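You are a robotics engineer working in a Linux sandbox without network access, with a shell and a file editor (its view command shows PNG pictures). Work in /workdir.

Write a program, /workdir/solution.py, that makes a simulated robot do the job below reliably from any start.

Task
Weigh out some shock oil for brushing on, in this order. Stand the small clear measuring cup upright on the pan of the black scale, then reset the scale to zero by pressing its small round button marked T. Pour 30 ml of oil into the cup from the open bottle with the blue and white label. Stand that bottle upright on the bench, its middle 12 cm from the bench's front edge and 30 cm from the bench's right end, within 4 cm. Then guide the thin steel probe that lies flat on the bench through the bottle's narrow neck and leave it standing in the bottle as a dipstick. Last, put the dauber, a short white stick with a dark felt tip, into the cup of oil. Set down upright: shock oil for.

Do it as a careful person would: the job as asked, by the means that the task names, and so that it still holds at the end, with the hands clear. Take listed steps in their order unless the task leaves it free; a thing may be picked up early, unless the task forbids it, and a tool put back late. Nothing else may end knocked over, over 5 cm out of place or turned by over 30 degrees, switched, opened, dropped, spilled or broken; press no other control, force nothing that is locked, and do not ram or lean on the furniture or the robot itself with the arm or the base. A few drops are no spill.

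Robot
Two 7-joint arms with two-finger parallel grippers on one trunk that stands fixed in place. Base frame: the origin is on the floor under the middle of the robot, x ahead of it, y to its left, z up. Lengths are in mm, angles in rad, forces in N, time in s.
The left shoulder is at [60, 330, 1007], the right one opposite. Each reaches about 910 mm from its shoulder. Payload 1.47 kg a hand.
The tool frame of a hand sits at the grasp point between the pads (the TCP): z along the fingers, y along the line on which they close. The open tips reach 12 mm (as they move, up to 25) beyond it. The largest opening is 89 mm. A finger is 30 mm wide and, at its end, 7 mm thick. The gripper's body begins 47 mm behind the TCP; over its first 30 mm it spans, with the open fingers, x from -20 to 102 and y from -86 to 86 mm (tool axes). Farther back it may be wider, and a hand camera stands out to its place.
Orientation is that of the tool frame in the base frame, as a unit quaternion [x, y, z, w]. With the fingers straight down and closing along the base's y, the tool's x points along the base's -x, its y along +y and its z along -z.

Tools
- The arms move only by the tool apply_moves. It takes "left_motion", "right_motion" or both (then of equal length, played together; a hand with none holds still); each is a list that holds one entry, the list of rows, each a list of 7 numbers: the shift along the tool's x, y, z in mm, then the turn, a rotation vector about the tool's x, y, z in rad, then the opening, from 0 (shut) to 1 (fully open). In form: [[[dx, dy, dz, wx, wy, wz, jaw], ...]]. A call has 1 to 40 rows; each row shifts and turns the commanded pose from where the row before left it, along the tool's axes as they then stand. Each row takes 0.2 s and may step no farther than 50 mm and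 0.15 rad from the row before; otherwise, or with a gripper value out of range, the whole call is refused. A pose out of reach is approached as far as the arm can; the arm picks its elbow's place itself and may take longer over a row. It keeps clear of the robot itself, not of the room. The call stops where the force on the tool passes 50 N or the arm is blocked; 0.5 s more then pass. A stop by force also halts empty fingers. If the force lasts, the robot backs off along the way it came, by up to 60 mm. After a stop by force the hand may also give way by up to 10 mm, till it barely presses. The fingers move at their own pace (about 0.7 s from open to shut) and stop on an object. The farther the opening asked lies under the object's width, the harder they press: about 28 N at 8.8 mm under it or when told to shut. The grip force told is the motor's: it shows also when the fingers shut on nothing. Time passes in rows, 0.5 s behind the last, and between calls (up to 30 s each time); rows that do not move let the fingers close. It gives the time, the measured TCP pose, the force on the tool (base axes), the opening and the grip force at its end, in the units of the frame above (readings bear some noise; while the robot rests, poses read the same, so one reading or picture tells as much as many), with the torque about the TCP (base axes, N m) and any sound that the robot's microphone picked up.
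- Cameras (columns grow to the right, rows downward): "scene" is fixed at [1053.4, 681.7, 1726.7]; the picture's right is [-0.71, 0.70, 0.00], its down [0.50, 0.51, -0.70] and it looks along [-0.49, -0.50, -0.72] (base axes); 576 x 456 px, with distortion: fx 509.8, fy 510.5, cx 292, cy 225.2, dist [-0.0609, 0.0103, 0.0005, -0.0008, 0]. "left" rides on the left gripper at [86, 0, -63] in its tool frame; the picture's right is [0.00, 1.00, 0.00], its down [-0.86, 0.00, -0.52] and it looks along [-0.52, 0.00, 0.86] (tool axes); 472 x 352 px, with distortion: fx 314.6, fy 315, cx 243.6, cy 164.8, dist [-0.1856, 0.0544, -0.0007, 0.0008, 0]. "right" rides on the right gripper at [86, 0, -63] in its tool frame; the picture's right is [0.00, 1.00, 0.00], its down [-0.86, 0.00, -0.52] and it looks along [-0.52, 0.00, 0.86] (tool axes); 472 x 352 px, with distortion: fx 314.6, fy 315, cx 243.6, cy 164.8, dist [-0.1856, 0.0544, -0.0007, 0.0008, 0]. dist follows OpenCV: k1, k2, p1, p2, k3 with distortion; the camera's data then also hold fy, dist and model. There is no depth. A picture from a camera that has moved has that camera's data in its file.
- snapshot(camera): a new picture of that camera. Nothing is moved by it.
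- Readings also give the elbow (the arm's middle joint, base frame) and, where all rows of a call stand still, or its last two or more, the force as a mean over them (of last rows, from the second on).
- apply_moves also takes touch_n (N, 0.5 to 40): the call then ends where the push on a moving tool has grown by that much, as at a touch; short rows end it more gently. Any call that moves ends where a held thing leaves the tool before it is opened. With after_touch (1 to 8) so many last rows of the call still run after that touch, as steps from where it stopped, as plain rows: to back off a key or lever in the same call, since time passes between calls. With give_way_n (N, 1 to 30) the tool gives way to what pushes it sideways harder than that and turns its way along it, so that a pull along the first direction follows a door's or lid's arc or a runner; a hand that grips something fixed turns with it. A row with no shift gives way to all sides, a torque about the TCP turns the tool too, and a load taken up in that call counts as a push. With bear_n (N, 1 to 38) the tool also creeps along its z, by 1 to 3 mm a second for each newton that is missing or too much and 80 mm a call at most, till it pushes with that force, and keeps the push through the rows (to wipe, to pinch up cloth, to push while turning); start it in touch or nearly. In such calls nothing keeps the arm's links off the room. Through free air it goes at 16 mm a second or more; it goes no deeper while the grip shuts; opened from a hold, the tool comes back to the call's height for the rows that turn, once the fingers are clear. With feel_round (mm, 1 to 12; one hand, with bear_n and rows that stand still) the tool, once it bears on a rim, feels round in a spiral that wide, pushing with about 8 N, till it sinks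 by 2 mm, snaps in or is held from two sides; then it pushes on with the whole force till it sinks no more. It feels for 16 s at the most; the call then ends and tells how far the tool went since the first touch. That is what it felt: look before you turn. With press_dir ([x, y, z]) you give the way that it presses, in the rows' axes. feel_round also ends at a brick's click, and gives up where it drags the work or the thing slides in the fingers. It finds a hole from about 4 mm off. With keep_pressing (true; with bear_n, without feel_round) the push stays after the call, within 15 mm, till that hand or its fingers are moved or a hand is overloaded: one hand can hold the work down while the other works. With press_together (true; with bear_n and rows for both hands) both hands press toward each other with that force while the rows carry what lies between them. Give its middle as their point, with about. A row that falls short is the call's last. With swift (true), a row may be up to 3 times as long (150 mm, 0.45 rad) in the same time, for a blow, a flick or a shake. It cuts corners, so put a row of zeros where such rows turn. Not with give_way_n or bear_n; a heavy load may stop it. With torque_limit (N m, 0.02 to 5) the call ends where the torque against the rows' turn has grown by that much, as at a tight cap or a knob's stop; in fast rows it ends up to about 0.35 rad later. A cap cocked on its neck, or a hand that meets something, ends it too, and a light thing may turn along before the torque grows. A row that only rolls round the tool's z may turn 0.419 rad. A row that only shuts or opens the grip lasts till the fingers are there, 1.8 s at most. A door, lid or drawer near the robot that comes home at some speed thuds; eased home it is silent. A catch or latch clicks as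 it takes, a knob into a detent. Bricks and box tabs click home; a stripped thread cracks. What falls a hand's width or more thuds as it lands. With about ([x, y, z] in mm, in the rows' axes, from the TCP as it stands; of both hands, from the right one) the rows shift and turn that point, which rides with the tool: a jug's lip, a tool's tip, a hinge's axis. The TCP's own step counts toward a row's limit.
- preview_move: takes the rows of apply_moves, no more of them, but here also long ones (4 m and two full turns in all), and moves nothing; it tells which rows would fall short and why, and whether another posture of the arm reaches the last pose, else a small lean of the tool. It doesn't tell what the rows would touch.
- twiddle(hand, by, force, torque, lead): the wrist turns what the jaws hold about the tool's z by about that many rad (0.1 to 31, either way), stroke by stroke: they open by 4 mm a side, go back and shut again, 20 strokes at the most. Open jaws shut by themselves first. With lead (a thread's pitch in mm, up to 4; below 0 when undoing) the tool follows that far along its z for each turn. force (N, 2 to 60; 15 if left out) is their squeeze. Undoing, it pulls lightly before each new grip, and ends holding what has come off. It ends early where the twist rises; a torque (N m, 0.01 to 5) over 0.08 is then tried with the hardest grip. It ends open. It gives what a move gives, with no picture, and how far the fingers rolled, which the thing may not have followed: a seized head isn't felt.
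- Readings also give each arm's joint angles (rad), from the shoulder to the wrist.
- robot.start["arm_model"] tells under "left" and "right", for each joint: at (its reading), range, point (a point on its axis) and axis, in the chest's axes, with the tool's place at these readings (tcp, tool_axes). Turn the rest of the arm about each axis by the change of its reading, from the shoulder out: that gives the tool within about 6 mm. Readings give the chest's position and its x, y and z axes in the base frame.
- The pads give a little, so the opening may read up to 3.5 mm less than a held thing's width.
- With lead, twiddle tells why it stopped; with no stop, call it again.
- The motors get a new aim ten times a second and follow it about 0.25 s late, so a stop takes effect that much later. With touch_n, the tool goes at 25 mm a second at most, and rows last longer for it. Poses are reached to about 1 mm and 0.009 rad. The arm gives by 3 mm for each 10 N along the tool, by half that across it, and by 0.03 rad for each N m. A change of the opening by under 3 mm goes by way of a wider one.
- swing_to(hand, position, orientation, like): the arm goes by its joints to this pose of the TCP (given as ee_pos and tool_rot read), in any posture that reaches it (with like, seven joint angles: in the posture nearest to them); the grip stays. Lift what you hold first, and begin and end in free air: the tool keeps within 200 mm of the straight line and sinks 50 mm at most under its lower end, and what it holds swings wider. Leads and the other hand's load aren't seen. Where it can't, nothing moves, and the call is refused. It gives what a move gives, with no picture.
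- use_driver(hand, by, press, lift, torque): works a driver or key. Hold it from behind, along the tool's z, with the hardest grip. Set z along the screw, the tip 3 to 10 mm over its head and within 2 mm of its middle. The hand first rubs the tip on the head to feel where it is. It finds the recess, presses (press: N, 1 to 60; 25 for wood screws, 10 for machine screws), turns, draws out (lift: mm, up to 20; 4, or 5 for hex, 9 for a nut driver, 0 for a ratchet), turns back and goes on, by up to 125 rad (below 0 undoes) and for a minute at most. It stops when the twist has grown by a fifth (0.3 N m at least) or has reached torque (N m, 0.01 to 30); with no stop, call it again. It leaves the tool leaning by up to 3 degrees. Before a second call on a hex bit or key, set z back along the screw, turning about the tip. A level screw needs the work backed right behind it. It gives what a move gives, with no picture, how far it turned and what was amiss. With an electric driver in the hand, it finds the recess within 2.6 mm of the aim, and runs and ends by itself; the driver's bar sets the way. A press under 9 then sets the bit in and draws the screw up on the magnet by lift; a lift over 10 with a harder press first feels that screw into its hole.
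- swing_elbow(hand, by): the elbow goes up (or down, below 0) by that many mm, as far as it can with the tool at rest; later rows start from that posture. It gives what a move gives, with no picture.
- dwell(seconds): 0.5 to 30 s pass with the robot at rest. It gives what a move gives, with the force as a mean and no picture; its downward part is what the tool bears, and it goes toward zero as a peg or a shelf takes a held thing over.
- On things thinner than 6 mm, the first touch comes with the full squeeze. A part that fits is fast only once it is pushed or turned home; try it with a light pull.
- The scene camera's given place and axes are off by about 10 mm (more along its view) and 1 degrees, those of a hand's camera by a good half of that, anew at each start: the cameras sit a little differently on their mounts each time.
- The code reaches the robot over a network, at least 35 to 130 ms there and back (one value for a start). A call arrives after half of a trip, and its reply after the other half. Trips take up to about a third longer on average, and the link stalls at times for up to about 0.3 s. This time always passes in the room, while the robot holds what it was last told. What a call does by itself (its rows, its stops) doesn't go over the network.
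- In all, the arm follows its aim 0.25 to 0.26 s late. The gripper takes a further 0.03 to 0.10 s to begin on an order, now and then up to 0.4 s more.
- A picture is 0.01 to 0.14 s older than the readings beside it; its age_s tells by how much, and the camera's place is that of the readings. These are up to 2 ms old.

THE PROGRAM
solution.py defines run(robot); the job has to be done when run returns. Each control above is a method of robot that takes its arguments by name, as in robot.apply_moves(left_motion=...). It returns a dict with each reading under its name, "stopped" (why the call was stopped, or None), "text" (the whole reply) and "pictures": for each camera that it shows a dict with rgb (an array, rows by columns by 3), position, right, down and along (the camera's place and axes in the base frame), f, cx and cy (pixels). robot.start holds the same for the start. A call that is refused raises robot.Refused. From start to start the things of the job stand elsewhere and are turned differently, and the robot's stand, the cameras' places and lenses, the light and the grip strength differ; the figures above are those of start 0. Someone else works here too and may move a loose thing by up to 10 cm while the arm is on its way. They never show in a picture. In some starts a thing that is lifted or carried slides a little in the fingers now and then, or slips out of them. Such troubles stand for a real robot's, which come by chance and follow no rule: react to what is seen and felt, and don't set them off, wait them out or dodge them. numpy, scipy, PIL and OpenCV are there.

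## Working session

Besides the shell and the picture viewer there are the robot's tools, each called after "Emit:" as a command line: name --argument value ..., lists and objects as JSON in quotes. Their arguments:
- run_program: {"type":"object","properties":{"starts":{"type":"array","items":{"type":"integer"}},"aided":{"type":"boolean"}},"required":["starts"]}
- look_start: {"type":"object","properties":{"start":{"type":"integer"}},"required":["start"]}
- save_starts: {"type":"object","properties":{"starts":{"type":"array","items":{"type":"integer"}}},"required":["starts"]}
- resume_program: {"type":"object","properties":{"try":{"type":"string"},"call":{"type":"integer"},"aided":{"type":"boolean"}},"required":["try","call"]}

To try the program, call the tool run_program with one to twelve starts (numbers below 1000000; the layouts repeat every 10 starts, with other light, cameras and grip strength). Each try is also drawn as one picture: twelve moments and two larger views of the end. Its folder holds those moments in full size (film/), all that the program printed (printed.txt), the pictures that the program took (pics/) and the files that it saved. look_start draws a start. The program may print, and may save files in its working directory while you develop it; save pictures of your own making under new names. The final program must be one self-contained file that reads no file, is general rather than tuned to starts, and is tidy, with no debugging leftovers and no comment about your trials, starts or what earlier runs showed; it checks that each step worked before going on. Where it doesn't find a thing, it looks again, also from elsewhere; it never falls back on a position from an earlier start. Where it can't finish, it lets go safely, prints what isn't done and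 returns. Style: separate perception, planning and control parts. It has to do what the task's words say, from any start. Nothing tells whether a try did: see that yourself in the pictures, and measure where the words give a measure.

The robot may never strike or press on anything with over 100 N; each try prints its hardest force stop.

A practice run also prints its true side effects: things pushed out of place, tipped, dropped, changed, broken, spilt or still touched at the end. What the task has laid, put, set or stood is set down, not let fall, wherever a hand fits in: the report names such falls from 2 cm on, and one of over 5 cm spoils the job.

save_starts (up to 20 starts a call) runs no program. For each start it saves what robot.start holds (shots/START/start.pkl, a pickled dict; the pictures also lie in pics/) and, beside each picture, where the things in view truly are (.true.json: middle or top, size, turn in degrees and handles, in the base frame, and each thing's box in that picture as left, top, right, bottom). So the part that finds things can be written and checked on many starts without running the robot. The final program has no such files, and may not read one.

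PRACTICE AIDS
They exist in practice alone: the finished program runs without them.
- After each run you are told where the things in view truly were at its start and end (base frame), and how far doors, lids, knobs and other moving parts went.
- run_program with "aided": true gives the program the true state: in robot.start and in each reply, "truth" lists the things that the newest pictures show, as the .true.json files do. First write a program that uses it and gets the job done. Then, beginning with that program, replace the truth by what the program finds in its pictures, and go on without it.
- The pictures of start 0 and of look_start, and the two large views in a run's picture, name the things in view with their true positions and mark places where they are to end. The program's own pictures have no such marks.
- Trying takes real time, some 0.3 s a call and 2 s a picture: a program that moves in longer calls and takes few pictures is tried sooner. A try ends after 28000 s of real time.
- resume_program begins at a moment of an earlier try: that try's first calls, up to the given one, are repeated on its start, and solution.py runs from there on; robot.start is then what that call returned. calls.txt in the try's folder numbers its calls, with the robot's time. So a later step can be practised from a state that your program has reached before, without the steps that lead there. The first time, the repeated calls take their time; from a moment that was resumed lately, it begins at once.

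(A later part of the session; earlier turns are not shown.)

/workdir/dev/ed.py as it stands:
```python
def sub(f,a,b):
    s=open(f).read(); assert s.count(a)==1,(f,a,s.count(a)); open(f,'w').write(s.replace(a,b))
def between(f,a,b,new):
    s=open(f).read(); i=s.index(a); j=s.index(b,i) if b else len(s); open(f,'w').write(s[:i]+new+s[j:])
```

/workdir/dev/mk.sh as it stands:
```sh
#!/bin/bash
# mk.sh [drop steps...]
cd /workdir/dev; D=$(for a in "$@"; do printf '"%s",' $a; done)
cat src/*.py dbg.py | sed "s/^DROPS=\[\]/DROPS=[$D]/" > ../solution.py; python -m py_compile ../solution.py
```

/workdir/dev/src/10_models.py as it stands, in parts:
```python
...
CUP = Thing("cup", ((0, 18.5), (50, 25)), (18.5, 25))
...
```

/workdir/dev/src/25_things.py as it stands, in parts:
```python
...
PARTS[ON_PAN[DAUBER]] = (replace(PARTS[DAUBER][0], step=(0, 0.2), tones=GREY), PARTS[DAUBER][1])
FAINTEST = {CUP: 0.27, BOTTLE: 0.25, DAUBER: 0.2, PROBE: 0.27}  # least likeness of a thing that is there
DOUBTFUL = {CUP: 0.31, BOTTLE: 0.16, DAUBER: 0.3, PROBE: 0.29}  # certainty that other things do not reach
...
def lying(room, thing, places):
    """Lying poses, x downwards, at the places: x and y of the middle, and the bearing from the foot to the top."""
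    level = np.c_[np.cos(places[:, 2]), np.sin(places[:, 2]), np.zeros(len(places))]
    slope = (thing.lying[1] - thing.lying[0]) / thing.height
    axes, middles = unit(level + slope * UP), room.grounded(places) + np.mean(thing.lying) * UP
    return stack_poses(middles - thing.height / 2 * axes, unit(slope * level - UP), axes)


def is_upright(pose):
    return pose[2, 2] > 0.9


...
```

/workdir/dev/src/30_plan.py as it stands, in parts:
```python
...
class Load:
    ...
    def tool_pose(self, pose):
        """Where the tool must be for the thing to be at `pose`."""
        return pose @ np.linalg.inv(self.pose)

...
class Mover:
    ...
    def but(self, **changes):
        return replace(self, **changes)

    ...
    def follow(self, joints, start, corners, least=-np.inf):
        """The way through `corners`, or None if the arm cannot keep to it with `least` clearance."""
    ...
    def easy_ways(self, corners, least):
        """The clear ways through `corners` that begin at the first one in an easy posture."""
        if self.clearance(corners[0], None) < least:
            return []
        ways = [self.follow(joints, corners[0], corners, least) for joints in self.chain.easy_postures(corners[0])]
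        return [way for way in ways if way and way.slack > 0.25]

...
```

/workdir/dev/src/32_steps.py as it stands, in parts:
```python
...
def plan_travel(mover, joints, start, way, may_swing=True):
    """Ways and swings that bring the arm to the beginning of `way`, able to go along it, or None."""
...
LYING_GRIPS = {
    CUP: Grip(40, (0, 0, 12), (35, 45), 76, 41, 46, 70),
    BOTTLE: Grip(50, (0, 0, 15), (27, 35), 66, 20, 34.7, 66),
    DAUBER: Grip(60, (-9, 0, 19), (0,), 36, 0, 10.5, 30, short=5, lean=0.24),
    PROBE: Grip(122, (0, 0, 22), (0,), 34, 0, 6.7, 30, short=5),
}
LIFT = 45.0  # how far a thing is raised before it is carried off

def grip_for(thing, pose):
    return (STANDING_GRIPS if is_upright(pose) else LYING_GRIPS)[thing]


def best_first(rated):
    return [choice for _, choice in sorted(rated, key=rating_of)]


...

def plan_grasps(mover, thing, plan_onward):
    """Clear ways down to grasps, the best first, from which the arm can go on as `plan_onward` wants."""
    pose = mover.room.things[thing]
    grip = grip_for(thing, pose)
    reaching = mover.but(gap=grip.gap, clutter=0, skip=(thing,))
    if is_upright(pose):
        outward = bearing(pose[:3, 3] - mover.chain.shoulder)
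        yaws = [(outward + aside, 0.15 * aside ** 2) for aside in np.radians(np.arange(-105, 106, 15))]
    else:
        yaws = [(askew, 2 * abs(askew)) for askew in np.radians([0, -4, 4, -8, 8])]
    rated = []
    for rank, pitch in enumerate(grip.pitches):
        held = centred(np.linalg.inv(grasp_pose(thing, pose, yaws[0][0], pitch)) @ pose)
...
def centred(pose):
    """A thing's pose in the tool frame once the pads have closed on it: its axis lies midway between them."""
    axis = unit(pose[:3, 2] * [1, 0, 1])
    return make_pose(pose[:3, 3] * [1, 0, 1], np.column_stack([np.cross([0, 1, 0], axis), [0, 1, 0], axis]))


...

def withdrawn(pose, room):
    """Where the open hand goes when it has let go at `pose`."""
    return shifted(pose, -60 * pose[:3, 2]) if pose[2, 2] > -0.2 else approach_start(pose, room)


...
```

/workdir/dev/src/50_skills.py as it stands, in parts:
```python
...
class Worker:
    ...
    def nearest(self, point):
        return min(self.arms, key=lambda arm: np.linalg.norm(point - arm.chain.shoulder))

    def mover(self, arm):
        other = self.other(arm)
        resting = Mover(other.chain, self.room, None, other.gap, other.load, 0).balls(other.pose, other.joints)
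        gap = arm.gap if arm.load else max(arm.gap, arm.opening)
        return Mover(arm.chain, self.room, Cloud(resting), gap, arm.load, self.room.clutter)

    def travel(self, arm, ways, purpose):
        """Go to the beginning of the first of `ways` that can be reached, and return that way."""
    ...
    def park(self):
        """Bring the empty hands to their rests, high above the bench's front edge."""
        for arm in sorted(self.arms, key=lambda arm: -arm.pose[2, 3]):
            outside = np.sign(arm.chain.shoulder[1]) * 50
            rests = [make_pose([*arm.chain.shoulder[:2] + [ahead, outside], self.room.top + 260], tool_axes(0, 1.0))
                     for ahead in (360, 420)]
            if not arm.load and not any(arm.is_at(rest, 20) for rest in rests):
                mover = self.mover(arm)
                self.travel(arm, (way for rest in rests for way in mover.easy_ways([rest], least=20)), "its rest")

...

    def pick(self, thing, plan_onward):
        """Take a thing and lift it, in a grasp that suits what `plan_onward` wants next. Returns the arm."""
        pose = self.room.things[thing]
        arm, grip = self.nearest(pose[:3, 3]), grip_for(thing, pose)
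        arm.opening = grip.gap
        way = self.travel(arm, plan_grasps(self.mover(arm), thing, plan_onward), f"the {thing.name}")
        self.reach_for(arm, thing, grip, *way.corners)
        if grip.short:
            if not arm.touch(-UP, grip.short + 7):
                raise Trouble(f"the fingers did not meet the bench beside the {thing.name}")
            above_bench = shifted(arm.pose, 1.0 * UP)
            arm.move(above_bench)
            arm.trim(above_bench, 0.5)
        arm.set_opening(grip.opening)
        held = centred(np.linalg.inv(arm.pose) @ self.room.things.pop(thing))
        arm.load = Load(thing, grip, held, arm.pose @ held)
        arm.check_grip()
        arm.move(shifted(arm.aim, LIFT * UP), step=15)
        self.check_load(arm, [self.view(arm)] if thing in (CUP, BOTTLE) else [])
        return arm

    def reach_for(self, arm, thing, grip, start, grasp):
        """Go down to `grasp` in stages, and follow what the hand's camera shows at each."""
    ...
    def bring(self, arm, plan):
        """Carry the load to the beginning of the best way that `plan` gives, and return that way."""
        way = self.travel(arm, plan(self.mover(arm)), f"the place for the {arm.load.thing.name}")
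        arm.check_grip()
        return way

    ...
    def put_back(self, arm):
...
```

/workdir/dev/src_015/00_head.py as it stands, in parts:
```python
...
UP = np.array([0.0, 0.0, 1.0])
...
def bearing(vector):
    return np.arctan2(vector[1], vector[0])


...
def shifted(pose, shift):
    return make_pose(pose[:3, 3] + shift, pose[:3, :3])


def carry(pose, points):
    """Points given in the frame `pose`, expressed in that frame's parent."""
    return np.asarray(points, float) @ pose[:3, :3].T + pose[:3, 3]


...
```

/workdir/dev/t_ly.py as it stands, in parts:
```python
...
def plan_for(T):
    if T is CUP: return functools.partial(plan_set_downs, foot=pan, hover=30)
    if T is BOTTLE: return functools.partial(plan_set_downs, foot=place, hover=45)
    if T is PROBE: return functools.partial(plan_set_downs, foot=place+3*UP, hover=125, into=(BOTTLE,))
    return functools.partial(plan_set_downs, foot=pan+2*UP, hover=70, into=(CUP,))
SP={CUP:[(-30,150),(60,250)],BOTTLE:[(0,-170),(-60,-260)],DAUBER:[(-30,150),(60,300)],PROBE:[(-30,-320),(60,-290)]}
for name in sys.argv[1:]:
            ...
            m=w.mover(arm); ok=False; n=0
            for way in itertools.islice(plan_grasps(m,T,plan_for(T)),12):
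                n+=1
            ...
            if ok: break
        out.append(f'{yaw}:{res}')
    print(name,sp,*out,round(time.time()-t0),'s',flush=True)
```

View /workdir/tmp/m.png

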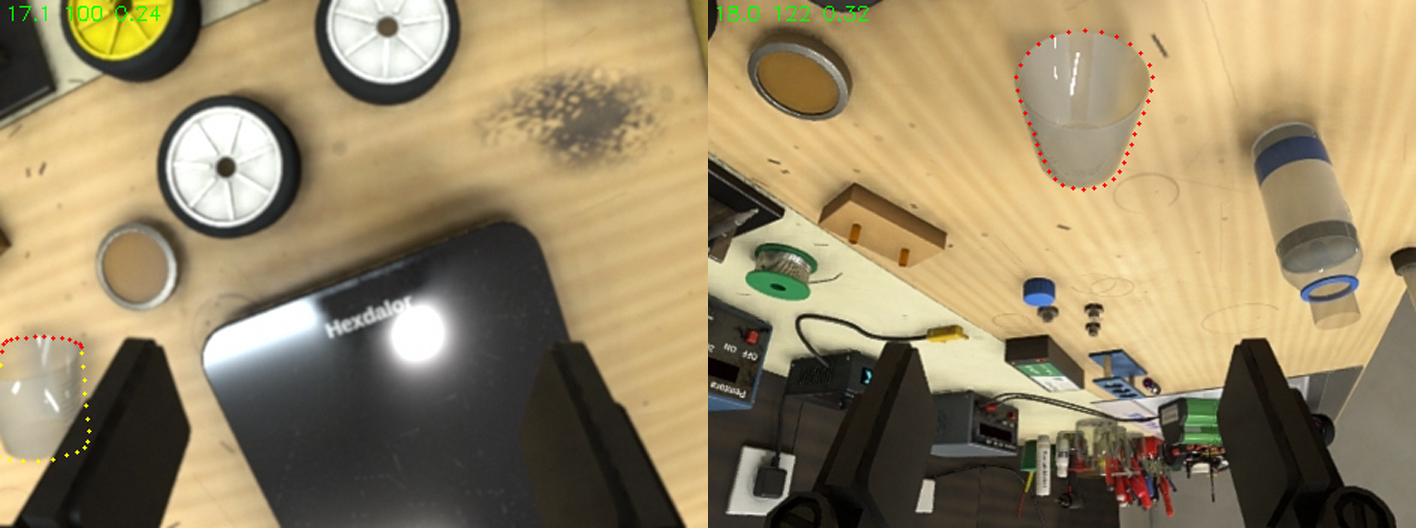

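```bash
cd /workdir/dev; python - <<'E'
from ed import *
sub('src/25_things.py','FAINTEST = {CUP: 0.27,','FAINTEST = {CUP: 0.25,')
f='src/32_steps.py'
sub(f,'''def plan_grasps(mover, thing, plan_onward):
''','''def plan_grasps(mover, thing, grip, plan_onward):
''')
sub(f,'''    pose = mover.room.things[thing]
    grip = grip_for(thing, pose)
    reaching''','''    pose = mover.room.things[thing]
    reaching''')
sub(f,'''LIFT = 45.0''','''TURNING_PITCHES = (0, -25, 25, -45)  # for a grasp that serves only to turn a lying thing round
LIFT = 45.0''')
sub(f,'''def withdrawn(pose, room):''','''def plan_lay_downs(mover):
    """Clear ways down to where the load can lie well apart, with its top rather towards the arm, the best first."""
    room, load = mover.room, mover.load
    others = np.array([pose[:3, 3] for thing, pose in room.things.items() if thing is not load.thing])
    rated = []
    for aside, spin in itertools.product((190, 260, 330, 400), np.radians([0, -40, 40, -80, 80])):
        spot = carry(room.scale, [35, np.sign(mover.chain.shoulder[1]) * aside, 0])
        goal = load.tool_pose(lying(room, load.thing, np.array([[*spot[:2], bearing(mover.chain.shoulder - spot) + spin]]))[0])
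        space = min(np.linalg.norm(others - spot, axis=1).min(), 160)
        for way in mover.but(clutter=-8).easy_ways([shifted(goal, LIFT * UP), goal], least=4):
            rated.append((0.3 * spin ** 2 - space / 50 - way.slack, way))
    return best_first(rated)


def withdrawn(pose, room):''')
f='src/50_skills.py'
between(f,'    def pick(self','''        self.reach_for(arm, thing, grip''','''    def pick(self, thing, plan_onward):
        """Take a thing and lift it, in a grasp that suits what `plan_onward` wants next. Returns the arm."""
        pose = self.room.things[thing]
        arm, grip = self.nearest(pose[:3, 3]), grip_for(thing, pose)
        if not is_upright(pose) and not any(plan_grasps(self.mover(arm), thing, grip, plan_onward)):
            self.take_up(arm, thing, replace(grip, pitches=TURNING_PITCHES), plan_lay_downs)
            arm.load.origin = self.bring(arm, plan_lay_downs).corners[-1] @ arm.load.pose
            self.put_back(arm)
        self.take_up(arm, thing, grip, plan_onward)
        return arm

    def take_up(self, arm, thing, grip, plan_onward):
        arm.opening = grip.gap
        way = self.travel(arm, plan_grasps(self.mover(arm), thing, grip, plan_onward), f"the {thing.name}")
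''')
sub(f,'''else [])
        return arm
''','''else [])
''')
sub('t_ly.py','plan_grasps(m,T,plan_for(T))','plan_grasps(m,T,LYING_GRIPS[T],plan_for(T))')
between('t_ly.py','        for arm in sorted','        out.append','''        arm=w.nearest(room.things[T][:3,3]); m=w.mover(arm); grip=LYING_GRIPS[T]
        def first(grip,plan):
            for way in itertools.islice(plan_grasps(m,T,grip,plan),12):
                if plan_travel(m,arm.joints,arm.aim,way): return way
        if first(grip,plan_for(T)): res='ok'
        elif (way:=first(replace(grip,pitches=TURNING_PITCHES),plan_lay_downs)):
            pose=room.things.pop(T); g=way.corners[-1]; held=centred(np.linalg.inv(shifted(g,-grip.short*UP))@pose)
            L=m.but(gap=grip.width,load=Load(T,grip,held,pose)); lifted=shifted(g,LIFT*UP); j=L.follow(way.joints,g,[lifted]).joints
            lay=next((x for x in plan_lay_downs(L)[:12] if plan_travel(L,j,lifted,x)),None)
            res='T?'
            if lay: room.things[T]=lay.corners[-1]@held; res='T%d'%np.degrees(np.arcsin(-held[2,2]))+('' if first(grip,plan_for(T)) else '!')
        else: res='--'
''')
sub('t_ly.py','CUP:[(-30,150),(60,250)]','CUP:[(-30,150),(60,280),(15,186)]')
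E
(timeout 550 python t_ly.py cup bottle > ../tmp/a.txt 2>&1 &  timeout 550 python t_ly.py dauber probe > ../tmp/b.txt 2>&1; wait); cat ../tmp/a.txt ../tmp/b.txt
```

```text
[array([ 422.4,  380. , 1120.1]), array([ 420.6, -381. , 1120.3])] [687.06   0.86 878.67] [ 644.38 -197.24  860.67]
cup (-30, 150) 0:-- 30:-- 60:ok 90:ok 120:ok 150:ok 180:ok 210:ok 240:ok 270:ok 300:-- 330:-- 24 s
cup (60, 280) 0:-- 30:-- 60:-- 90:-- 120:-- 150:-- 180:ok 210:ok 240:-- 270:-- 300:-- 330:-- 22 s
cup (15, 186) 0:-- 30:-- 60:-- 90:ok 120:ok 150:ok 180:ok 210:ok 240:ok 270:ok 300:-- 330:-- 22 s
bottle (0, -170) 0:-- 30:-- 60:-- 90:ok 120:ok 150:ok 180:ok 210:ok 240:ok 270:ok 300:ok 330:-- 31 s
bottle (-60, -260) 0:-- 30:ok 60:ok 90:ok 120:ok 150:ok 180:ok 210:ok 240:ok 270:ok 300:ok 330:ok 34 s
[array([ 422.4,  380. , 1120.1]), array([ 420.6, -381. , 1120.3])] [687.06   0.86 878.67] [ 644.38 -197.24  860.67]
dauber (-30, 150) 0:ok 30:ok 60:ok 90:ok 120:ok 150:ok 180:ok 210:ok 240:ok 270:ok 300:ok 330:ok 19 s
dauber (60, 300) 0:-- 30:-- 60:-- 90:ok 120:ok 150:ok 180:ok 210:ok 240:ok 270:ok 300:-- 330:-- 16 s
probe (-30, -320) 0:ok 30:ok 60:ok 90:-- 120:ok 150:ok 180:ok 210:ok 240:ok 270:ok 300:ok 330:ok 18 s
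probe (60, -290) 0:-- 30:-- 60:-- 90:ok 120:ok 150:ok 180:ok 210:ok 240:ok 270:ok 300:-- 330:-- 19 s
```

```bash
cd /workdir/dev; python - <<'E'
from ed import *
sub('src/32_steps.py','np.column_stack([np.cross([0, 1, 0], axis), [0, 1, 0], axis])','np.column_stack([np.cross([0, -1, 0], axis), [0, -1, 0], axis])')
E
(timeout 550 python t_ly.py cup bottle > ../tmp/a.txt 2>&1 &  timeout 550 python t_ly.py dauber probe > ../tmp/b.txt 2>&1; wait); cat ../tmp/a.txt ../tmp/b.txt
```

```text
[array([ 422.4,  380. , 1120.1]), array([ 420.6, -381. , 1120.3])] [687.06   0.86 878.67] [ 644.38 -197.24  860.67]
cup (-30, 150) 0:T0 30:T0 60:ok 90:ok 120:ok 150:ok 180:ok 210:ok 240:ok 270:ok 300:T0 330:T0 61 s
cup (60, 280) 0:T0 30:T-45 60:T0 90:T0 120:T25 150:-- 180:ok 210:ok 240:T25 270:T0 300:T0 330:T0 118 s
cup (15, 186) 0:T-24 30:T0 60:T0 90:ok 120:ok 150:ok 180:ok 210:ok 240:ok 270:ok 300:T0 330:T0 66 s
bottle (0, -170) 0:T0 30:T0 60:T0 90:ok 120:ok 150:ok 180:ok 210:ok 240:ok 270:ok 300:ok 330:T0 85 s
bottle (-60, -260) 0:T0 30:ok 60:ok 90:ok 120:ok 150:ok 180:ok 210:ok 240:ok 270:ok 300:ok 330:ok 47 s
[array([ 422.4,  380. , 1120.1]), array([ 420.6, -381. , 1120.3])] [687.06   0.86 878.67] [ 644.38 -197.24  860.67]
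dauber (-30, 150) 0:ok 30:ok 60:ok 90:ok 120:ok 150:ok 180:ok 210:ok 240:ok 270:ok 300:ok 330:ok 19 s
dauber (60, 300) 0:T-25 30:T-25 60:T-25 90:ok 120:ok 150:ok 180:ok 210:ok 240:ok 270:ok 300:T-25 330:T-25 62 s
probe (-30, -320) 0:ok 30:ok 60:ok 90:-- 120:ok 150:ok 180:ok 210:ok 240:ok 270:ok 300:ok 330:ok 24 s
probe (60, -290) 0:-- 30:-- 60:-- 90:ok 120:ok 150:ok 180:ok 210:ok 240:ok 270:ok 300:-- 330:-- 39 s
```

```bash
cd /workdir/dev; python - <<'E'
from ed import *
f='src/32_steps.py'
sub(f,'''TURNING_PITCHES = (0, -25, 25, -45)  # for a grasp that serves only to turn a lying thing round
''','''TURNING_GRIPS = {thing: replace(grip, pitches=(0, -25, 25, -45), short=2.2 * grip.short)
                 for thing, grip in LYING_GRIPS.items()}  # these serve only to turn a lying thing round
''')
sub(f,'''        goal = load.tool_pose(lying(room, load.thing, np.array([[*spot[:2], bearing(mover.chain.shoulder - spot) + spin]]))[0])
''','''        place = [*spot[:2], bearing(mover.chain.shoulder - spot) + spin]
        goal = load.tool_pose(lying(room, load.thing, np.array([place]))[0])
''')
sub(f,"mover.but(clutter=-8).easy_ways","mover.but(clutter=-20).easy_ways")
sub('src/50_skills.py','replace(grip, pitches=TURNING_PITCHES)','TURNING_GRIPS[thing]')
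sub('t_ly.py','first(replace(grip,pitches=TURNING_PITCHES),','first(TURNING_GRIPS[T],')
sub('t_ly.py','shifted(g,-grip.short*UP)','shifted(g,-TURNING_GRIPS[T].short*UP)')
E
(timeout 550 python t_ly.py probe > ../tmp/a.txt 2>&1 &  timeout 550 python t_s4.py 18.0 18.2 17.0 17.1 15.12 12.5 11.2 14.3 > ../tmp/b.txt 2>&1; wait); cat ../tmp/a.txt ../tmp/b.txt; ./mk.sh stand_cup_on_pan stand_probe_in_bottle put_dauber_in_cup
```

```text
[array([ 422.4,  380. , 1120.1]), array([ 420.6, -381. , 1120.3])] [687.06   0.86 878.67] [ 644.38 -197.24  860.67]
probe (-30, -320) 0:ok 30:ok 60:ok 90:T-25 120:ok 150:ok 180:ok 210:ok 240:ok 270:ok 300:ok 330:ok 28 s
probe (60, -290) 0:T-25 30:T-25 60:T-25 90:ok 120:ok 150:ok 180:ok 210:ok 240:ok 270:ok 300:T-25 330:T-25 52 s
Traceback (most recent call last):
  File "/workdir/dev/t_s4.py", line 13, in <module>
    poses=[*lying_candidates(T,views,room),*(() if T is PROBE else standing_candidates(T,views,room))]
            ~~~~~~~~~~~~~~~~^^^^^^^^^^^^^^
TypeError: lying_candidates() missing 1 required positional argument: 'places'
```

```bash
cd /workdir; ls; ls dev dev/src; wc -l dev/src/*.py; cat dev/mk.sh
```

```text
__pycache__
dev
pics
runs
shots
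solution.py
start0
tmp
dev:
calls.py
cam0.py
data
dbg.py
e1.py
e2.py
e3.py
e4.py
e5.py
e6.py
e7.py
ed.py
lib0.py
load.py
mk.sh
mkdata.py
mont.py
pd.py
sh2.py
show.py
src
src_015
stub.py
swings.pkl
t_b.py
t_c.py
t_cal.py
t_dig0.py
t_dig1.py
t_dig2.py
t_disp.py
t_f.py
t_g.py
t_h.py
t_h2.py
t_hand.py
t_in.py
t_kin.py
t_l3.py
t_ly.py
t_ly2.py
t_p.py
t_p2.py
t_plan.py
t_pour.py
t_pr.py
t_probe.py
t_prof.py
t_r.py
t_r2.py
t_r3.py
t_s1.py
t_s2.py
t_s3.py
t_s4.py
t_s5.py
t_s6.py
t_sc.py
t_seat.py
t_sw2.py
t_sw3.py
t_swing.py
t_th.py
t_th2.py
t_v.py

dev/src:
00_head.py
10_models.py
20_view.py
22_scale.py
23_digits.py
24_bench.py
25_things.py
30_plan.py
32_steps.py
40_control.py
50_skills.py
60_job.py
   94 dev/src/00_head.py
   85 dev/src/10_models.py
  102 dev/src/20_view.py
  100 dev/src/22_scale.py
   79 dev/src/23_digits.py
   34 dev/src/24_bench.py
  290 dev/src/25_things.py
  286 dev/src/30_plan.py
  235 dev/src/32_steps.py
  118 dev/src/40_control.py
  256 dev/src/50_skills.py
  191 dev/src/60_job.py
 1870 total
#!/bin/bash
# mk.sh [drop steps...]
cd /workdir/dev; D=$(for a in "$@"; do printf '"%s",' $a; done)
cat src/*.py dbg.py | sed "s/^DROPS=\[\]/DROPS=[$D]/" > ../solution.py; python -m py_compile ../solution.py
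```

```bash
cd /workdir/dev; cat src/00_head.py src/10_models.py src/20_view.py
```

```text
"""Weigh out 30 ml of shock oil, then stand the probe in the bottle and the dauber in the cup.

The file has five parts: models of the things, perception, planning, control, and the job.
Lengths are in mm, forces in N, and angles in radians unless a name says degrees.
A pose is a 4 x 4 matrix in the robot's base frame.
"""
import copy
import functools
import itertools
from dataclasses import dataclass, replace

import cv2
import numpy as np
from scipy import ndimage
from scipy.optimize import least_squares, minimize
from scipy.spatial import cKDTree
from scipy.spatial.transform import Rotation

UP = np.array([0.0, 0.0, 1.0])
HANDS = ("left", "right")


class Trouble(Exception):
    """A step did not work out."""


def rating_of(rated):
    return rated[0]


# ======================================================================================
# Geometry
# ======================================================================================

def unit(vector):
    vector = np.asarray(vector, float)
    return vector / np.linalg.norm(vector, axis=-1, keepdims=True)


def heading(angle):
    return np.array([np.cos(angle), np.sin(angle), 0.0])


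def bearing(vector):
    return np.arctan2(vector[1], vector[0])


def turn(rotation_vector):
    return cv2.Rodrigues(np.asarray(rotation_vector, float))[0]


def turn_between(first, second):
    """Rotation vector, in the axes of `first`, that leads from one rotation to another."""
    return Rotation.from_matrix(first[:3, :3].T @ second[:3, :3]).as_rotvec()


def make_pose(position, rotation=np.eye(3)):
    pose = np.eye(4)
    pose[:3, :3], pose[:3, 3] = rotation, position
    return pose


def shifted(pose, shift):
    return make_pose(pose[:3, 3] + shift, pose[:3, :3])


def carry(pose, points):
    """Points given in the frame `pose`, expressed in that frame's parent."""
    return np.asarray(points, float) @ pose[:3, :3].T + pose[:3, 3]


def tool_axes(yaw, pitch, roll=0.0):
    """Fingers along `yaw`, dipping by `pitch`; without roll the hand's camera is on top."""
    along = np.cos(pitch) * heading(yaw) - np.sin(pitch) * UP
    top = np.sin(pitch) * heading(yaw) + np.cos(pitch) * UP
    return np.column_stack([top, np.cross(along, top), along]) @ turn([0, 0, roll])


def tool_yaw(pose):
    return bearing(np.cross(UP, pose[:3, 1]))


def part_way(start, goal, share):
    position = start[:3, 3] + share * (goal[:3, 3] - start[:3, 3])
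    return make_pose(position, start[:3, :3] @ turn(share * turn_between(start, goal)))


def steps_between(start, goal, step, angle):
    """Poses on the straight way from `start` (left out) to `goal`."""
    length, spin = np.linalg.norm(goal[:3, 3] - start[:3, 3]), np.linalg.norm(turn_between(start, goal))
    count = max(1, int(np.ceil(max(length / step, spin / angle) - 1e-9)))
    return [part_way(start, goal, i / count) for i in range(1, count)] + [goal]


# ======================================================================================
# Models of the things and of the hand
# ======================================================================================

@dataclass(frozen=True)
class Thing:
    """A thing that is round about its own z axis. Its frame lies in the middle of its foot."""
    name: str
    profile: tuple  # (height, radius) from the foot up
    lying: tuple    # how high its axis is at the foot and at the top when it lies

    @property
    def height(self):
        return self.profile[-1][0]

    def radius(self, height):
        return np.interp(height, *zip(*self.profile))

    @functools.cache
    def skin(self):
        """Points on the surface, in the thing's frame."""
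        heights = np.linspace(0, self.height, int(self.height / 6) + 2)
        angles = np.linspace(0, 2 * np.pi, 16, endpoint=False)
        return np.array([self.radius(h) * heading(a) + h * UP for h in heights for a in angles])

    def balls(self, pose):
        heights = np.linspace(self.radius(0), self.height - self.radius(self.height), 12)
        return np.c_[carry(pose, np.outer(heights, UP)), self.radius(heights)]

    def distance(self, pose, points):
        local = (points - pose[:3, 3]) @ pose[:3, :3]
        aside = np.hypot(local[:, 0], local[:, 1]) - self.radius(local[:, 2])
        beyond = np.maximum(local[:, 2] - self.height, -local[:, 2])
        return np.hypot(np.maximum(aside, 0), np.maximum(beyond, 0)) + np.minimum(np.maximum(aside, beyond), 0)


CUP = Thing("cup", ((0, 18.5), (50, 25)), (18.5, 25))
BOTTLE = Thing("bottle", ((0, 16), (3, 18), (68, 18), (75, 16), (82, 12), (85, 12), (85.1, 9.3), (98, 9.3)), (18, 18))
DAUBER = Thing("dauber", ((0, 11), (14, 11), (14.1, 7), (70, 5)), (12, 6))
PROBE = Thing("probe", ((0, 1), (5, 1.7), (78, 1.7), (82, 3.5), (150, 3.5)), (3, 3.5))  # its foot is its tip
THINGS = (BOTTLE, CUP, DAUBER, PROBE)
CUP_GRAMS = 8

# The scale's frame lies in the middle of its display; x leads to the pan, y to the left.
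DISPLAY_SIZE = np.array([24.2, 60.2])
SCALE_HEIGHT = 18.0
SCALE_MIDDLE, SCALE_HALF = np.array([85.5, 0, -9]), np.array([110, 85, 9])
PAN = np.array([103.5, 0, 0])
TARE_BUTTON = np.array([0, -55.0, 3])

CLUTTER_HEIGHT = 20.0  # small things that lie about are allowed for everywhere on the bench
CROWDED_FROM = 335.0   # this far behind the display the bench is full of tall things

FULL_GAP = 89.0


def finger_reach(gap):
    """How far the fingertips stand out beyond the TCP; the fingers swing on 55 mm links."""
    return np.sqrt(55 ** 2 - (gap / 2 - 9) ** 2) - 30


def box_skin(low, high, spacing):
    counts = np.ceil(np.subtract(high, low) / spacing).astype(int) + 1
    grids = [np.linspace(*span) for span in zip(low, high, counts)]
    points = np.stack(np.meshgrid(*grids), -1).reshape(-1, 3)
    return points[np.any(np.isclose(points, low) | np.isclose(points, high), axis=1)]


@functools.cache
def hand_balls(gap):
    """Gripper, camera and flange as balls (x, y, z, radius) in the tool frame."""
    tip, half = finger_reach(gap), gap / 2
    knuckle = np.array([0, 42 + 0.42 * gap, -38 - 0.3 * gap])
    finger = np.vstack([box_skin([-15, half, tip - 11], [15, half + 7, tip], 7.5),
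                        box_skin([-15, half, tip - 40], [15, half + 13, tip - 11], 7.5)])
    links = np.vstack([np.linspace([0, half + 9, tip - 46], knuckle, 5), np.linspace(knuckle, [0, 42, -85], 5)])
    body = box_skin([-1, -51, -150], [1, 51, -47], [0.3, 9, 9])
    body[:, 0] *= np.interp(body[:, 2], [-150, -56, -47], [38, 28, 22])
    parts = [(finger, 0), (finger * [1, -1, 1], 0), (links, 11), (links * [1, -1, 1], 11), (body, 0),
             (box_skin([-58, -18, -118], [-33, 18, -80], 9), 0),
             (np.linspace([35, 0, -120], [80, 0, -88], 6), 8), (np.array([[90, 0, -78]]), 23),
             (np.linspace([0, 0, -165], [0, 0, -265], 6), 42)]
    return np.vstack([np.c_[points, np.full(len(points), radius)] for points, radius in parts])


# ======================================================================================
# Perception: cameras
# ======================================================================================

class View:
    """A picture with its camera. `mount` corrects the camera's given place and axes.

    `tones` holds for each pixel its yellowness, its log brightness, and how far the camera sees there.
    """

    def __init__(self, picture, mount=np.zeros(6)):
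        self.rgb = picture["rgb"].astype(np.float32)
        left, _, right = np.linalg.svd(np.column_stack([picture[axis] for axis in ("right", "down", "along")]))
        self.given = make_pose(picture["position"], left @ right)
        self.focal = np.array([picture["f"], picture.get("fy", picture["f"])])
        self.centre = np.array([picture["cx"], picture["cy"]])
        self.distortion = np.array(picture.get("dist", np.zeros(5)), float)
        smooth = cv2.GaussianBlur(self.rgb, (0, 0), 0.7)
        sight = np.pad(np.full_like(smooth[2:-2, 2:-2, 0], 5000), 2)
        self.tones = np.dstack([yellowness(smooth), np.log(smooth[..., 1] + 10), sight])
        self.remount(mount)

    def remount(self, mount):
        self.mount = mount
        self.pose = self.given @ make_pose(mount[:3], turn(mount[3:]))
        self.eye = self.pose[:3, 3]

    def project(self, points):
        local = (np.asarray(points, float) - self.eye) @ self.pose[:3, :3]
        depth = np.maximum(local[..., 2], 1e-3)
        x, y = np.clip(local[..., 0] / depth, -9, 9), np.clip(local[..., 1] / depth, -9, 9)
        k1, k2, p1, p2, k3 = self.distortion
        square = np.minimum(x * x + y * y, 1.5)
        gain = 1 + square * (k1 + square * (k2 + square * k3))
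        bent = [x * gain + 2 * p1 * x * y + p2 * (square + 2 * x * x),
                y * gain + 2 * p2 * x * y + p1 * (square + 2 * y * y)]
        return np.stack(bent, -1) * self.focal + self.centre

    def rays(self, pixels):
        matrix = np.array([[self.focal[0], 0, self.centre[0]], [0, self.focal[1], self.centre[1]], [0, 0, 1]])
        flat = cv2.undistortPointsIter(np.asarray(pixels, float).reshape(-1, 1, 2), matrix, self.distortion,
                                       None, None, (cv2.TERM_CRITERIA_COUNT, 15, 0)).reshape(-1, 2)
        return unit(np.c_[flat, np.ones(len(flat))] @ self.pose[:3, :3].T)

    def on_level(self, pixels, height):
        rays = self.rays(pixels)
        return self.eye + rays * (height - self.eye[2]) / rays[:, 2:]

    def pixel_size(self, point):
        return np.linalg.norm(point - self.eye) / self.focal[0]

    def sample(self, image, points):
        """Values of `image` where a two-dimensional array of points shows; zero outside the picture."""
        return look_up(image, self.project(points))

    def behind(self, balls):
        """This view with nothing seen through the balls (x, y, z, radius)."""
        sight, depths = self.tones[..., 2].copy(), self.depth(balls[:, :3])
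        pixels, radii = self.project(balls[:, :3]).astype(int).tolist(), np.maximum(balls[:, 3] + 2, 4.5)
        for i in np.argsort(-depths):
            if depths[i] > radii[i] + 20:
                cv2.circle(sight, pixels[i], int(radii[i] * self.focal[0] / depths[i]) + 1, depths[i], -1)
        view = copy.copy(self)
        view.tones = np.dstack([self.tones[..., :2], np.minimum(sight, self.tones[..., 2])])
        return view

    def wood(self):
        """Yellowness and log brightness of the bench top."""
        tones = self.tones[::4, ::4, :2].reshape(-1, 2)
        woody = (tones[:, 0] > 0.32) & (tones[:, 1] > np.percentile(tones[:, 1], 90) - 0.8)
        return np.median(tones[woody], axis=0) if woody.any() else np.array([0.5, 5.3])

    def depth(self, points):
        return (points - self.eye) @ self.pose[:3, 2]

    def covers(self, points, margin):
        """True for the points that lie within about `margin` of the camera's field."""
        local = (points - self.eye) @ self.pose[:3, :3]
        return np.all(np.abs(local[:, :2]) < 1.15 * local[:, 2:] * self.centre / self.focal + margin, axis=1)

    def shows(self, points):
        """True where a two-dimensional array of points is in the picture and not behind the robot."""
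        depths = self.depth(points)
        return (depths > 15) & (self.sample(self.tones, points)[..., 2] > depths)


def look_up(image, pixels):
    pixels = pixels.astype(np.float32)
    return cv2.remap(image, pixels[..., 0], pixels[..., 1], cv2.INTER_LINEAR)


def level_grid(frame, xs, ys):
    """Points on the plane z = 0 of `frame`: rows go with `xs` and columns with `ys`."""
    x, y = np.meshgrid(xs, ys, indexing="ij")
    return carry(frame, np.stack([x, y, np.zeros_like(x)], -1))


def yellowness(rgb):
    return np.log((rgb[..., 0] + 10) / (rgb[..., 2] + 10))
```

```bash
cd /workdir/dev; cat src/22_scale.py src/23_digits.py src/24_bench.py
```

```text
# ======================================================================================
# Perception: the scale
# ======================================================================================

DISPLAY_SIDES = np.array([[1.0, 0, 0], [-1, 0, 0], [0, 1, 0], [0, -1, 0]])  # outward normals


@dataclass
class Sighting:
    """The scale's display in one view: its rough frame and points on its border."""
    view: View
    frame: np.ndarray
    pixels: np.ndarray
    normals: np.ndarray  # of the side that each pixel lies on, in the scale's frame


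def trace_display(view, frame):
    """Find the bright-to-dark border of the display near where `frame` puts it."""
    along = np.cross(UP, DISPLAY_SIDES)
    half = np.append(DISPLAY_SIZE / 2, 0)
    border = (DISPLAY_SIDES * half)[:, None] + np.linspace(-0.85, 0.85, 13)[:, None] * (along * half)[:, None]
    border, normals = border.reshape(-1, 3), np.repeat(DISPLAY_SIDES, 13, axis=0)
    pixels = view.project(carry(frame, border))
    tangents = unit(view.project(carry(frame, border + np.cross(UP, normals))) - pixels)
    across = tangents[:, ::-1] * [1, -1]
    across *= np.sign(np.sum(across * (view.project(carry(frame, border + normals)) - pixels), 1))[:, None]
    offsets = np.linspace(-5, 5, 101)
    lines = pixels[:, None] + offsets[:, None] * across[:, None]
    profiles = look_up(view.rgb[..., 1], lines)
    fall = -ndimage.gaussian_filter1d(profiles, 7, axis=1, order=1)
    steepest = fall[:, 20:-20].argmax(axis=1) + 20
    rows = np.arange(len(lines))
    crisp = ((profiles[rows, steepest - 20] > 1.6 * profiles[rows, steepest + 20])
             & (np.abs(steepest - 50) < 29) & view.shows(carry(frame, border + 3 * normals)[None])[0])
    return Sighting(view, frame, lines[rows, steepest][crisp], normals[crisp])


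def find_display(view, heights):
    """Look for a bright, level rectangle of the display's shape, at a height within `heights`."""
    smooth = cv2.GaussianBlur(view.rgb, (0, 0), 0.8)
    green, others = smooth[..., 1], smooth[..., [0, 2]].max(axis=2)
    masks = [(green > level) & (green > tint * others) for level in (90, 125, 160) for tint in (0.93, 1.02)]
    best = None
    for mask in masks:
        for contour in cv2.findContours(mask.astype(np.uint8), cv2.RETR_LIST, cv2.CHAIN_APPROX_NONE)[0]:
            frame = display_frame(view, cv2.convexHull(contour), heights) if cv2.contourArea(contour) > 90 else None
            if frame is not None:
                sighting = trace_display(view, frame)
                if len(sighting.pixels) >= 36 and (best is None or len(sighting.pixels) > len(best.pixels)):
                    best = sighting
    return best


def display_frame(view, hull, heights):
    """The scale's frame if the outline `hull` can be that of its display, else None."""
    if view.rays(hull)[:, 2].max() > -0.25:
        return None
    outline = view.on_level(hull, np.mean(heights))[:, :2].astype(np.float32)
    middle, sides, degrees = cv2.minAreaRect(outline)
    if cv2.contourArea(outline) < 0.88 * sides[0] * sides[1] or not 2.15 < max(sides) / min(sides) < 2.95:
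        return None
    margin = 0.5 * view.pixel_size(np.append(middle, np.mean(heights)))
    place = view.eye + (np.append(middle, np.mean(heights)) - view.eye) * DISPLAY_SIZE[1] / (max(sides) + margin)
    if not heights[0] < place[2] < heights[1]:
        return None
    yaw = np.radians(degrees + (90 if sides[0] > sides[1] else 0))
    frames = [make_pose(place, turn(angle * UP)) for angle in (yaw, yaw + np.pi)]
    beside = [view.sample(view.rgb, level_grid(frame, np.arange(32, 50, 3), np.arange(-60, 61, 10)))
              for frame in frames]
    tints = [np.mean(yellowness(patch)) for patch in beside]
    return frames[np.argmin(tints)] if min(tints) < 0.2 else None


def fit_scale(sightings, frame, mount=None):
    """Fit the scale's frame to the sightings of one camera.

    Without a `mount` that camera's mount is fitted as well; with one, the height of `frame` is kept.
    Returns the frame, the mount and the misfit in pixels.
    """
    def unpack(values):
        height = values[3] if mount is None else frame[2, 3]
        scale = make_pose([*values[:2], height], turn(values[2] / 100 * UP))
        return scale, values[5:] * [1, 1, 1, 0.01, 0.01, 0.01] if mount is None else mount

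    def misfits(values):
        scale, trial = unpack(values)
        errors = [values[4:5] / 2, values[5:] / 30]
        for sighting in sightings:
            view = sighting.view
            view.remount(trial)
            local = carry(np.linalg.inv(scale), view.on_level(sighting.pixels, scale[2, 3]))
            beyond = np.sum(local * sighting.normals, 1) - np.abs(sighting.normals[:, :2]) @ DISPLAY_SIZE / 2
            errors.append(beyond / view.pixel_size(scale[:3, 3]) - values[4])
        return np.concatenate(errors)

    guess = [*frame[:2, 3], 100 * bearing(frame[:3, 0]), frame[2, 3], 0] + [0] * (6 if mount is None else 0)
    result = least_squares(misfits, guess, loss="soft_l1", f_scale=0.3)
    return *unpack(result.x), np.percentile(np.abs(misfits(result.x)), 80)



# ======================================================================================
# Perception: the scale's reading
# ======================================================================================

GLYPH_ART = """
....::::.... .....::..... ....::::.... ....::::.... .......::... ..::::::::..
..:+####+... ...:+##+.... ..:+#####:.. ..:+#####:.. ......+##+.. .:########+.
..+#######.. ..+#####.... .:########:. .:########:. .....+####.. .+########:.
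.:##+..+##:. .+##+###.... .+##+..+##+. .+##:..+##+. ....:####+.. .+##:.......
.+##:..:##+. .:+::###.... .+#+...:###. .+#+...:##+. ....+#+##+.. .+##:.......
.###....###. .....###.... .......:##+. .......:##+. ...:#+:###.. .+##:.:.....
.###....###. .....###.... .......+##+. ......:+##:. ..:##:.+##.. .+#######:..
.##+....+##. .....###.... ......+###.. ....+###+:.. ..+#+..##+.. .+########:.
.##+....+##. .....###.... .....+###:.. ....+###+:.. .:#+...##+.. .+##+::+###.
.###....###. .....###.... ....+##+:... .....:+###:. :##:...##+.. ........###:
.###....###. .....###.... ...+##+..... ........###. +##++++###+: ........+##:
.+##....##+. .....###.... ..+##+...... .:::....+##: +########### ..:.....+##:
.+##:..:##+. .....###.... .+##+....... :###...:###. :++++++###+: :###...:###:
.:###++###:. .::++###+++. :####++++++. .####++###+. .......###.. .+###:+###+.
..:######:.. .+#########: :##########. .:#######+:. .......###.. .:#######+..
...:+##+:... .:+++++++++: .++++++++++. ...++##+:... .......:+:.. ...:+##+:...

.....:::.... .::::::::::. ....::::.... ....:::..... ............ ............
...+#####:.. .##########. ..:######:.. ..:#####+... ............ ............
..+#######:. .##########. .:########:. .:########.. ............ ............
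.:###:.+##+. .......:##+. .+##:..:###. .###+..+##+. ............ ............
.+##:...::.. .......+##:. .###....###. .###...:###. ..:+##+.:++: ............
.###........ ......:##+.. .+##:..:##+. :##+....###. .:######+##: ............
.##+:++++... ......###... .:##+::+##:. :###....###: .###+.:+###: ............
:#########:. .....+##:... ..:######:.. .###:..:###: :###....###: ............
:####+:###+. .....###.... ..+######+.. .+###++####: :##+....+##: ...++++++...
:###:...###. ....+##:.... .+##:..:##+. ..+########: +##+....+##: ...######...
.###....+##: ....###..... :##+....+##: ...:++:.+##. :##+....+##: ...######...
.###....+##: ...:##+..... :##+....+##: ........###. :##+....+##: ............
.+##:..:###. ...+##:..... :###....###: .:++...:##+. :###...:###: ............
.:###+:###+. ...+##:..... .+##+::+###. .+##+:+###.. .+###::####: ............
..:######+.. ...###:..... .:########:. ..#######:.. .:#####+###: ............
...:+##+:... ...:++...... ...++##++... ...+###+:... ...+++:.+##: ............
"""  # the display's letters, one sign for each square mm
GLYPH_ORDER = "0123456789g-"
DIGIT_PITCH, MINUS_PITCH, UNIT_PITCH = 11.9, 9.5, 18.5  # from the middle of a letter to that of the next
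READINGS = range(-60, 100)


@functools.cache
def display_patterns():
    """The ink of each possible reading, at 2 pixels per mm and in three degrees of blur."""
    glyphs = [[[".:+#".index(sign) for sign in row] for row in glyph]
              for block in GLYPH_ART.strip().split("\n\n") for glyph in zip(*map(str.split, block.splitlines()))]
    glyphs = dict(zip(GLYPH_ORDER, np.float32(glyphs)))
    patterns = []
    for number in READINGS:
        pitches = [MINUS_PITCH if sign == "-" else DIGIT_PITCH for sign in str(number)[:-1]] + [UNIT_PITCH]
        middles = np.cumsum([0] + pitches) - sum(pitches) / 2 - 0.5 + 1.2 * (number < 0)
        ink = sum(cv2.warpAffine(glyphs[sign], np.float32([[2, 0, 2 * middle + 40.5], [0, 2, 0.5]]), (104, 32))
                  for sign, middle in zip(f"{number}g", middles))
        blurred = np.array([cv2.GaussianBlur(ink, (0, 0), blur).ravel() for blur in (0.5, 1.4, 2.4)])
        patterns.append(unit(blurred - blurred.mean(axis=1, keepdims=True)))
    return np.float32(patterns)


def read_display(view, frame):
    """The grams that the display shows, or None if they cannot be read for sure."""
    points = level_grid(frame, np.arange(11.25, -10, -0.5), np.arange(27.25, -27.5, -0.5))
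    grey = view.sample(view.rgb[..., 1], points)
    paper = cv2.GaussianBlur(cv2.morphologyEx(grey, cv2.MORPH_CLOSE, np.ones((15, 15))), (0, 0), 2)
    ink = 1 - grey / (paper + 1)
    shifts = np.array([ink[row:row + 32, column:column + 104].ravel() for row in range(5) for column in range(7)])
    shifts = unit(shifts - shifts.mean(axis=1, keepdims=True) + 1e-9)
    misfits = 1 - (display_patterns() @ shifts.T).max(axis=(1, 2))
    best, second = np.argsort(misfits)[:2]
    return READINGS[best] if misfits[best] < min(0.15, 0.8 * misfits[second]) else None


def read_scale(view, frame):
    """The reading of the scale that lies about at `frame`, or None."""
    sighting = trace_display(view, frame)
    return read_display(view, fit_scale([sighting], frame, view.mount)[0]) if len(sighting.pixels) >= 25 else None


# ======================================================================================
# Perception: the bench
# ======================================================================================

def find_bench(view, room):
    """The frame at the front right corner of the bench top (x inwards, y to the left), or None."""
    grid = level_grid(room.scale, np.arange(-200.0, 240, 2), np.arange(-800.0, -100, 2)) - SCALE_HEIGHT * UP
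    shown = view.shows(grid)
    woody = shown & np.all(view.sample(view.tones, grid)[..., :2] > view.wood - [0.17, 0.7], axis=-1)
    labels, _ = ndimage.label(ndimage.binary_opening(woody, iterations=3))
    top = labels == np.argmax(np.bincount(labels.ravel(), weights=labels.ravel() > 0))
    front = first_along(top, shown, grid)
    end = first_along(top.T, shown.T, grid.transpose(1, 0, 2))
    if len(front) < 50 or len(end) < 30:
        return None
    yaws = bearing(room.scale[:3, 0]) + np.radians(np.arange(-15, 15, 0.2))
    offsets = [front @ heading(yaw) for yaw in yaws]
    axes = turn(yaws[np.argmax([np.sum(np.abs(each - np.median(each)) < 2) for each in offsets])] * UP)
    sides = front @ axes[:, 0], end @ axes[:, 1]
    if any(np.median(np.abs(side - np.median(side))) > 4 for side in sides):
        return None
    corner = make_pose(axes @ [*map(np.median, sides), room.top], axes)
    inwards = np.arange(0.0, 40)  # the first stretch may be the bench's front face, which is darker than its top
    strip = level_grid(corner, inwards, np.arange(100.0, 300, 4))
    profile = np.median(view.sample(view.tones, strip)[..., 1], axis=1)
    return shifted(corner, inwards[np.argmax(profile > np.median(profile[-12:]) - 0.1)] * axes[:, 0])


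def first_along(mask, shown, grid):
    """The points where `mask` begins in each column, if the stretch before them is in sight."""
    rows, columns = mask.argmax(axis=0), np.arange(mask.shape[1])
    return grid[rows, columns][(rows >= 5) & shown[rows - 5, columns]]
```

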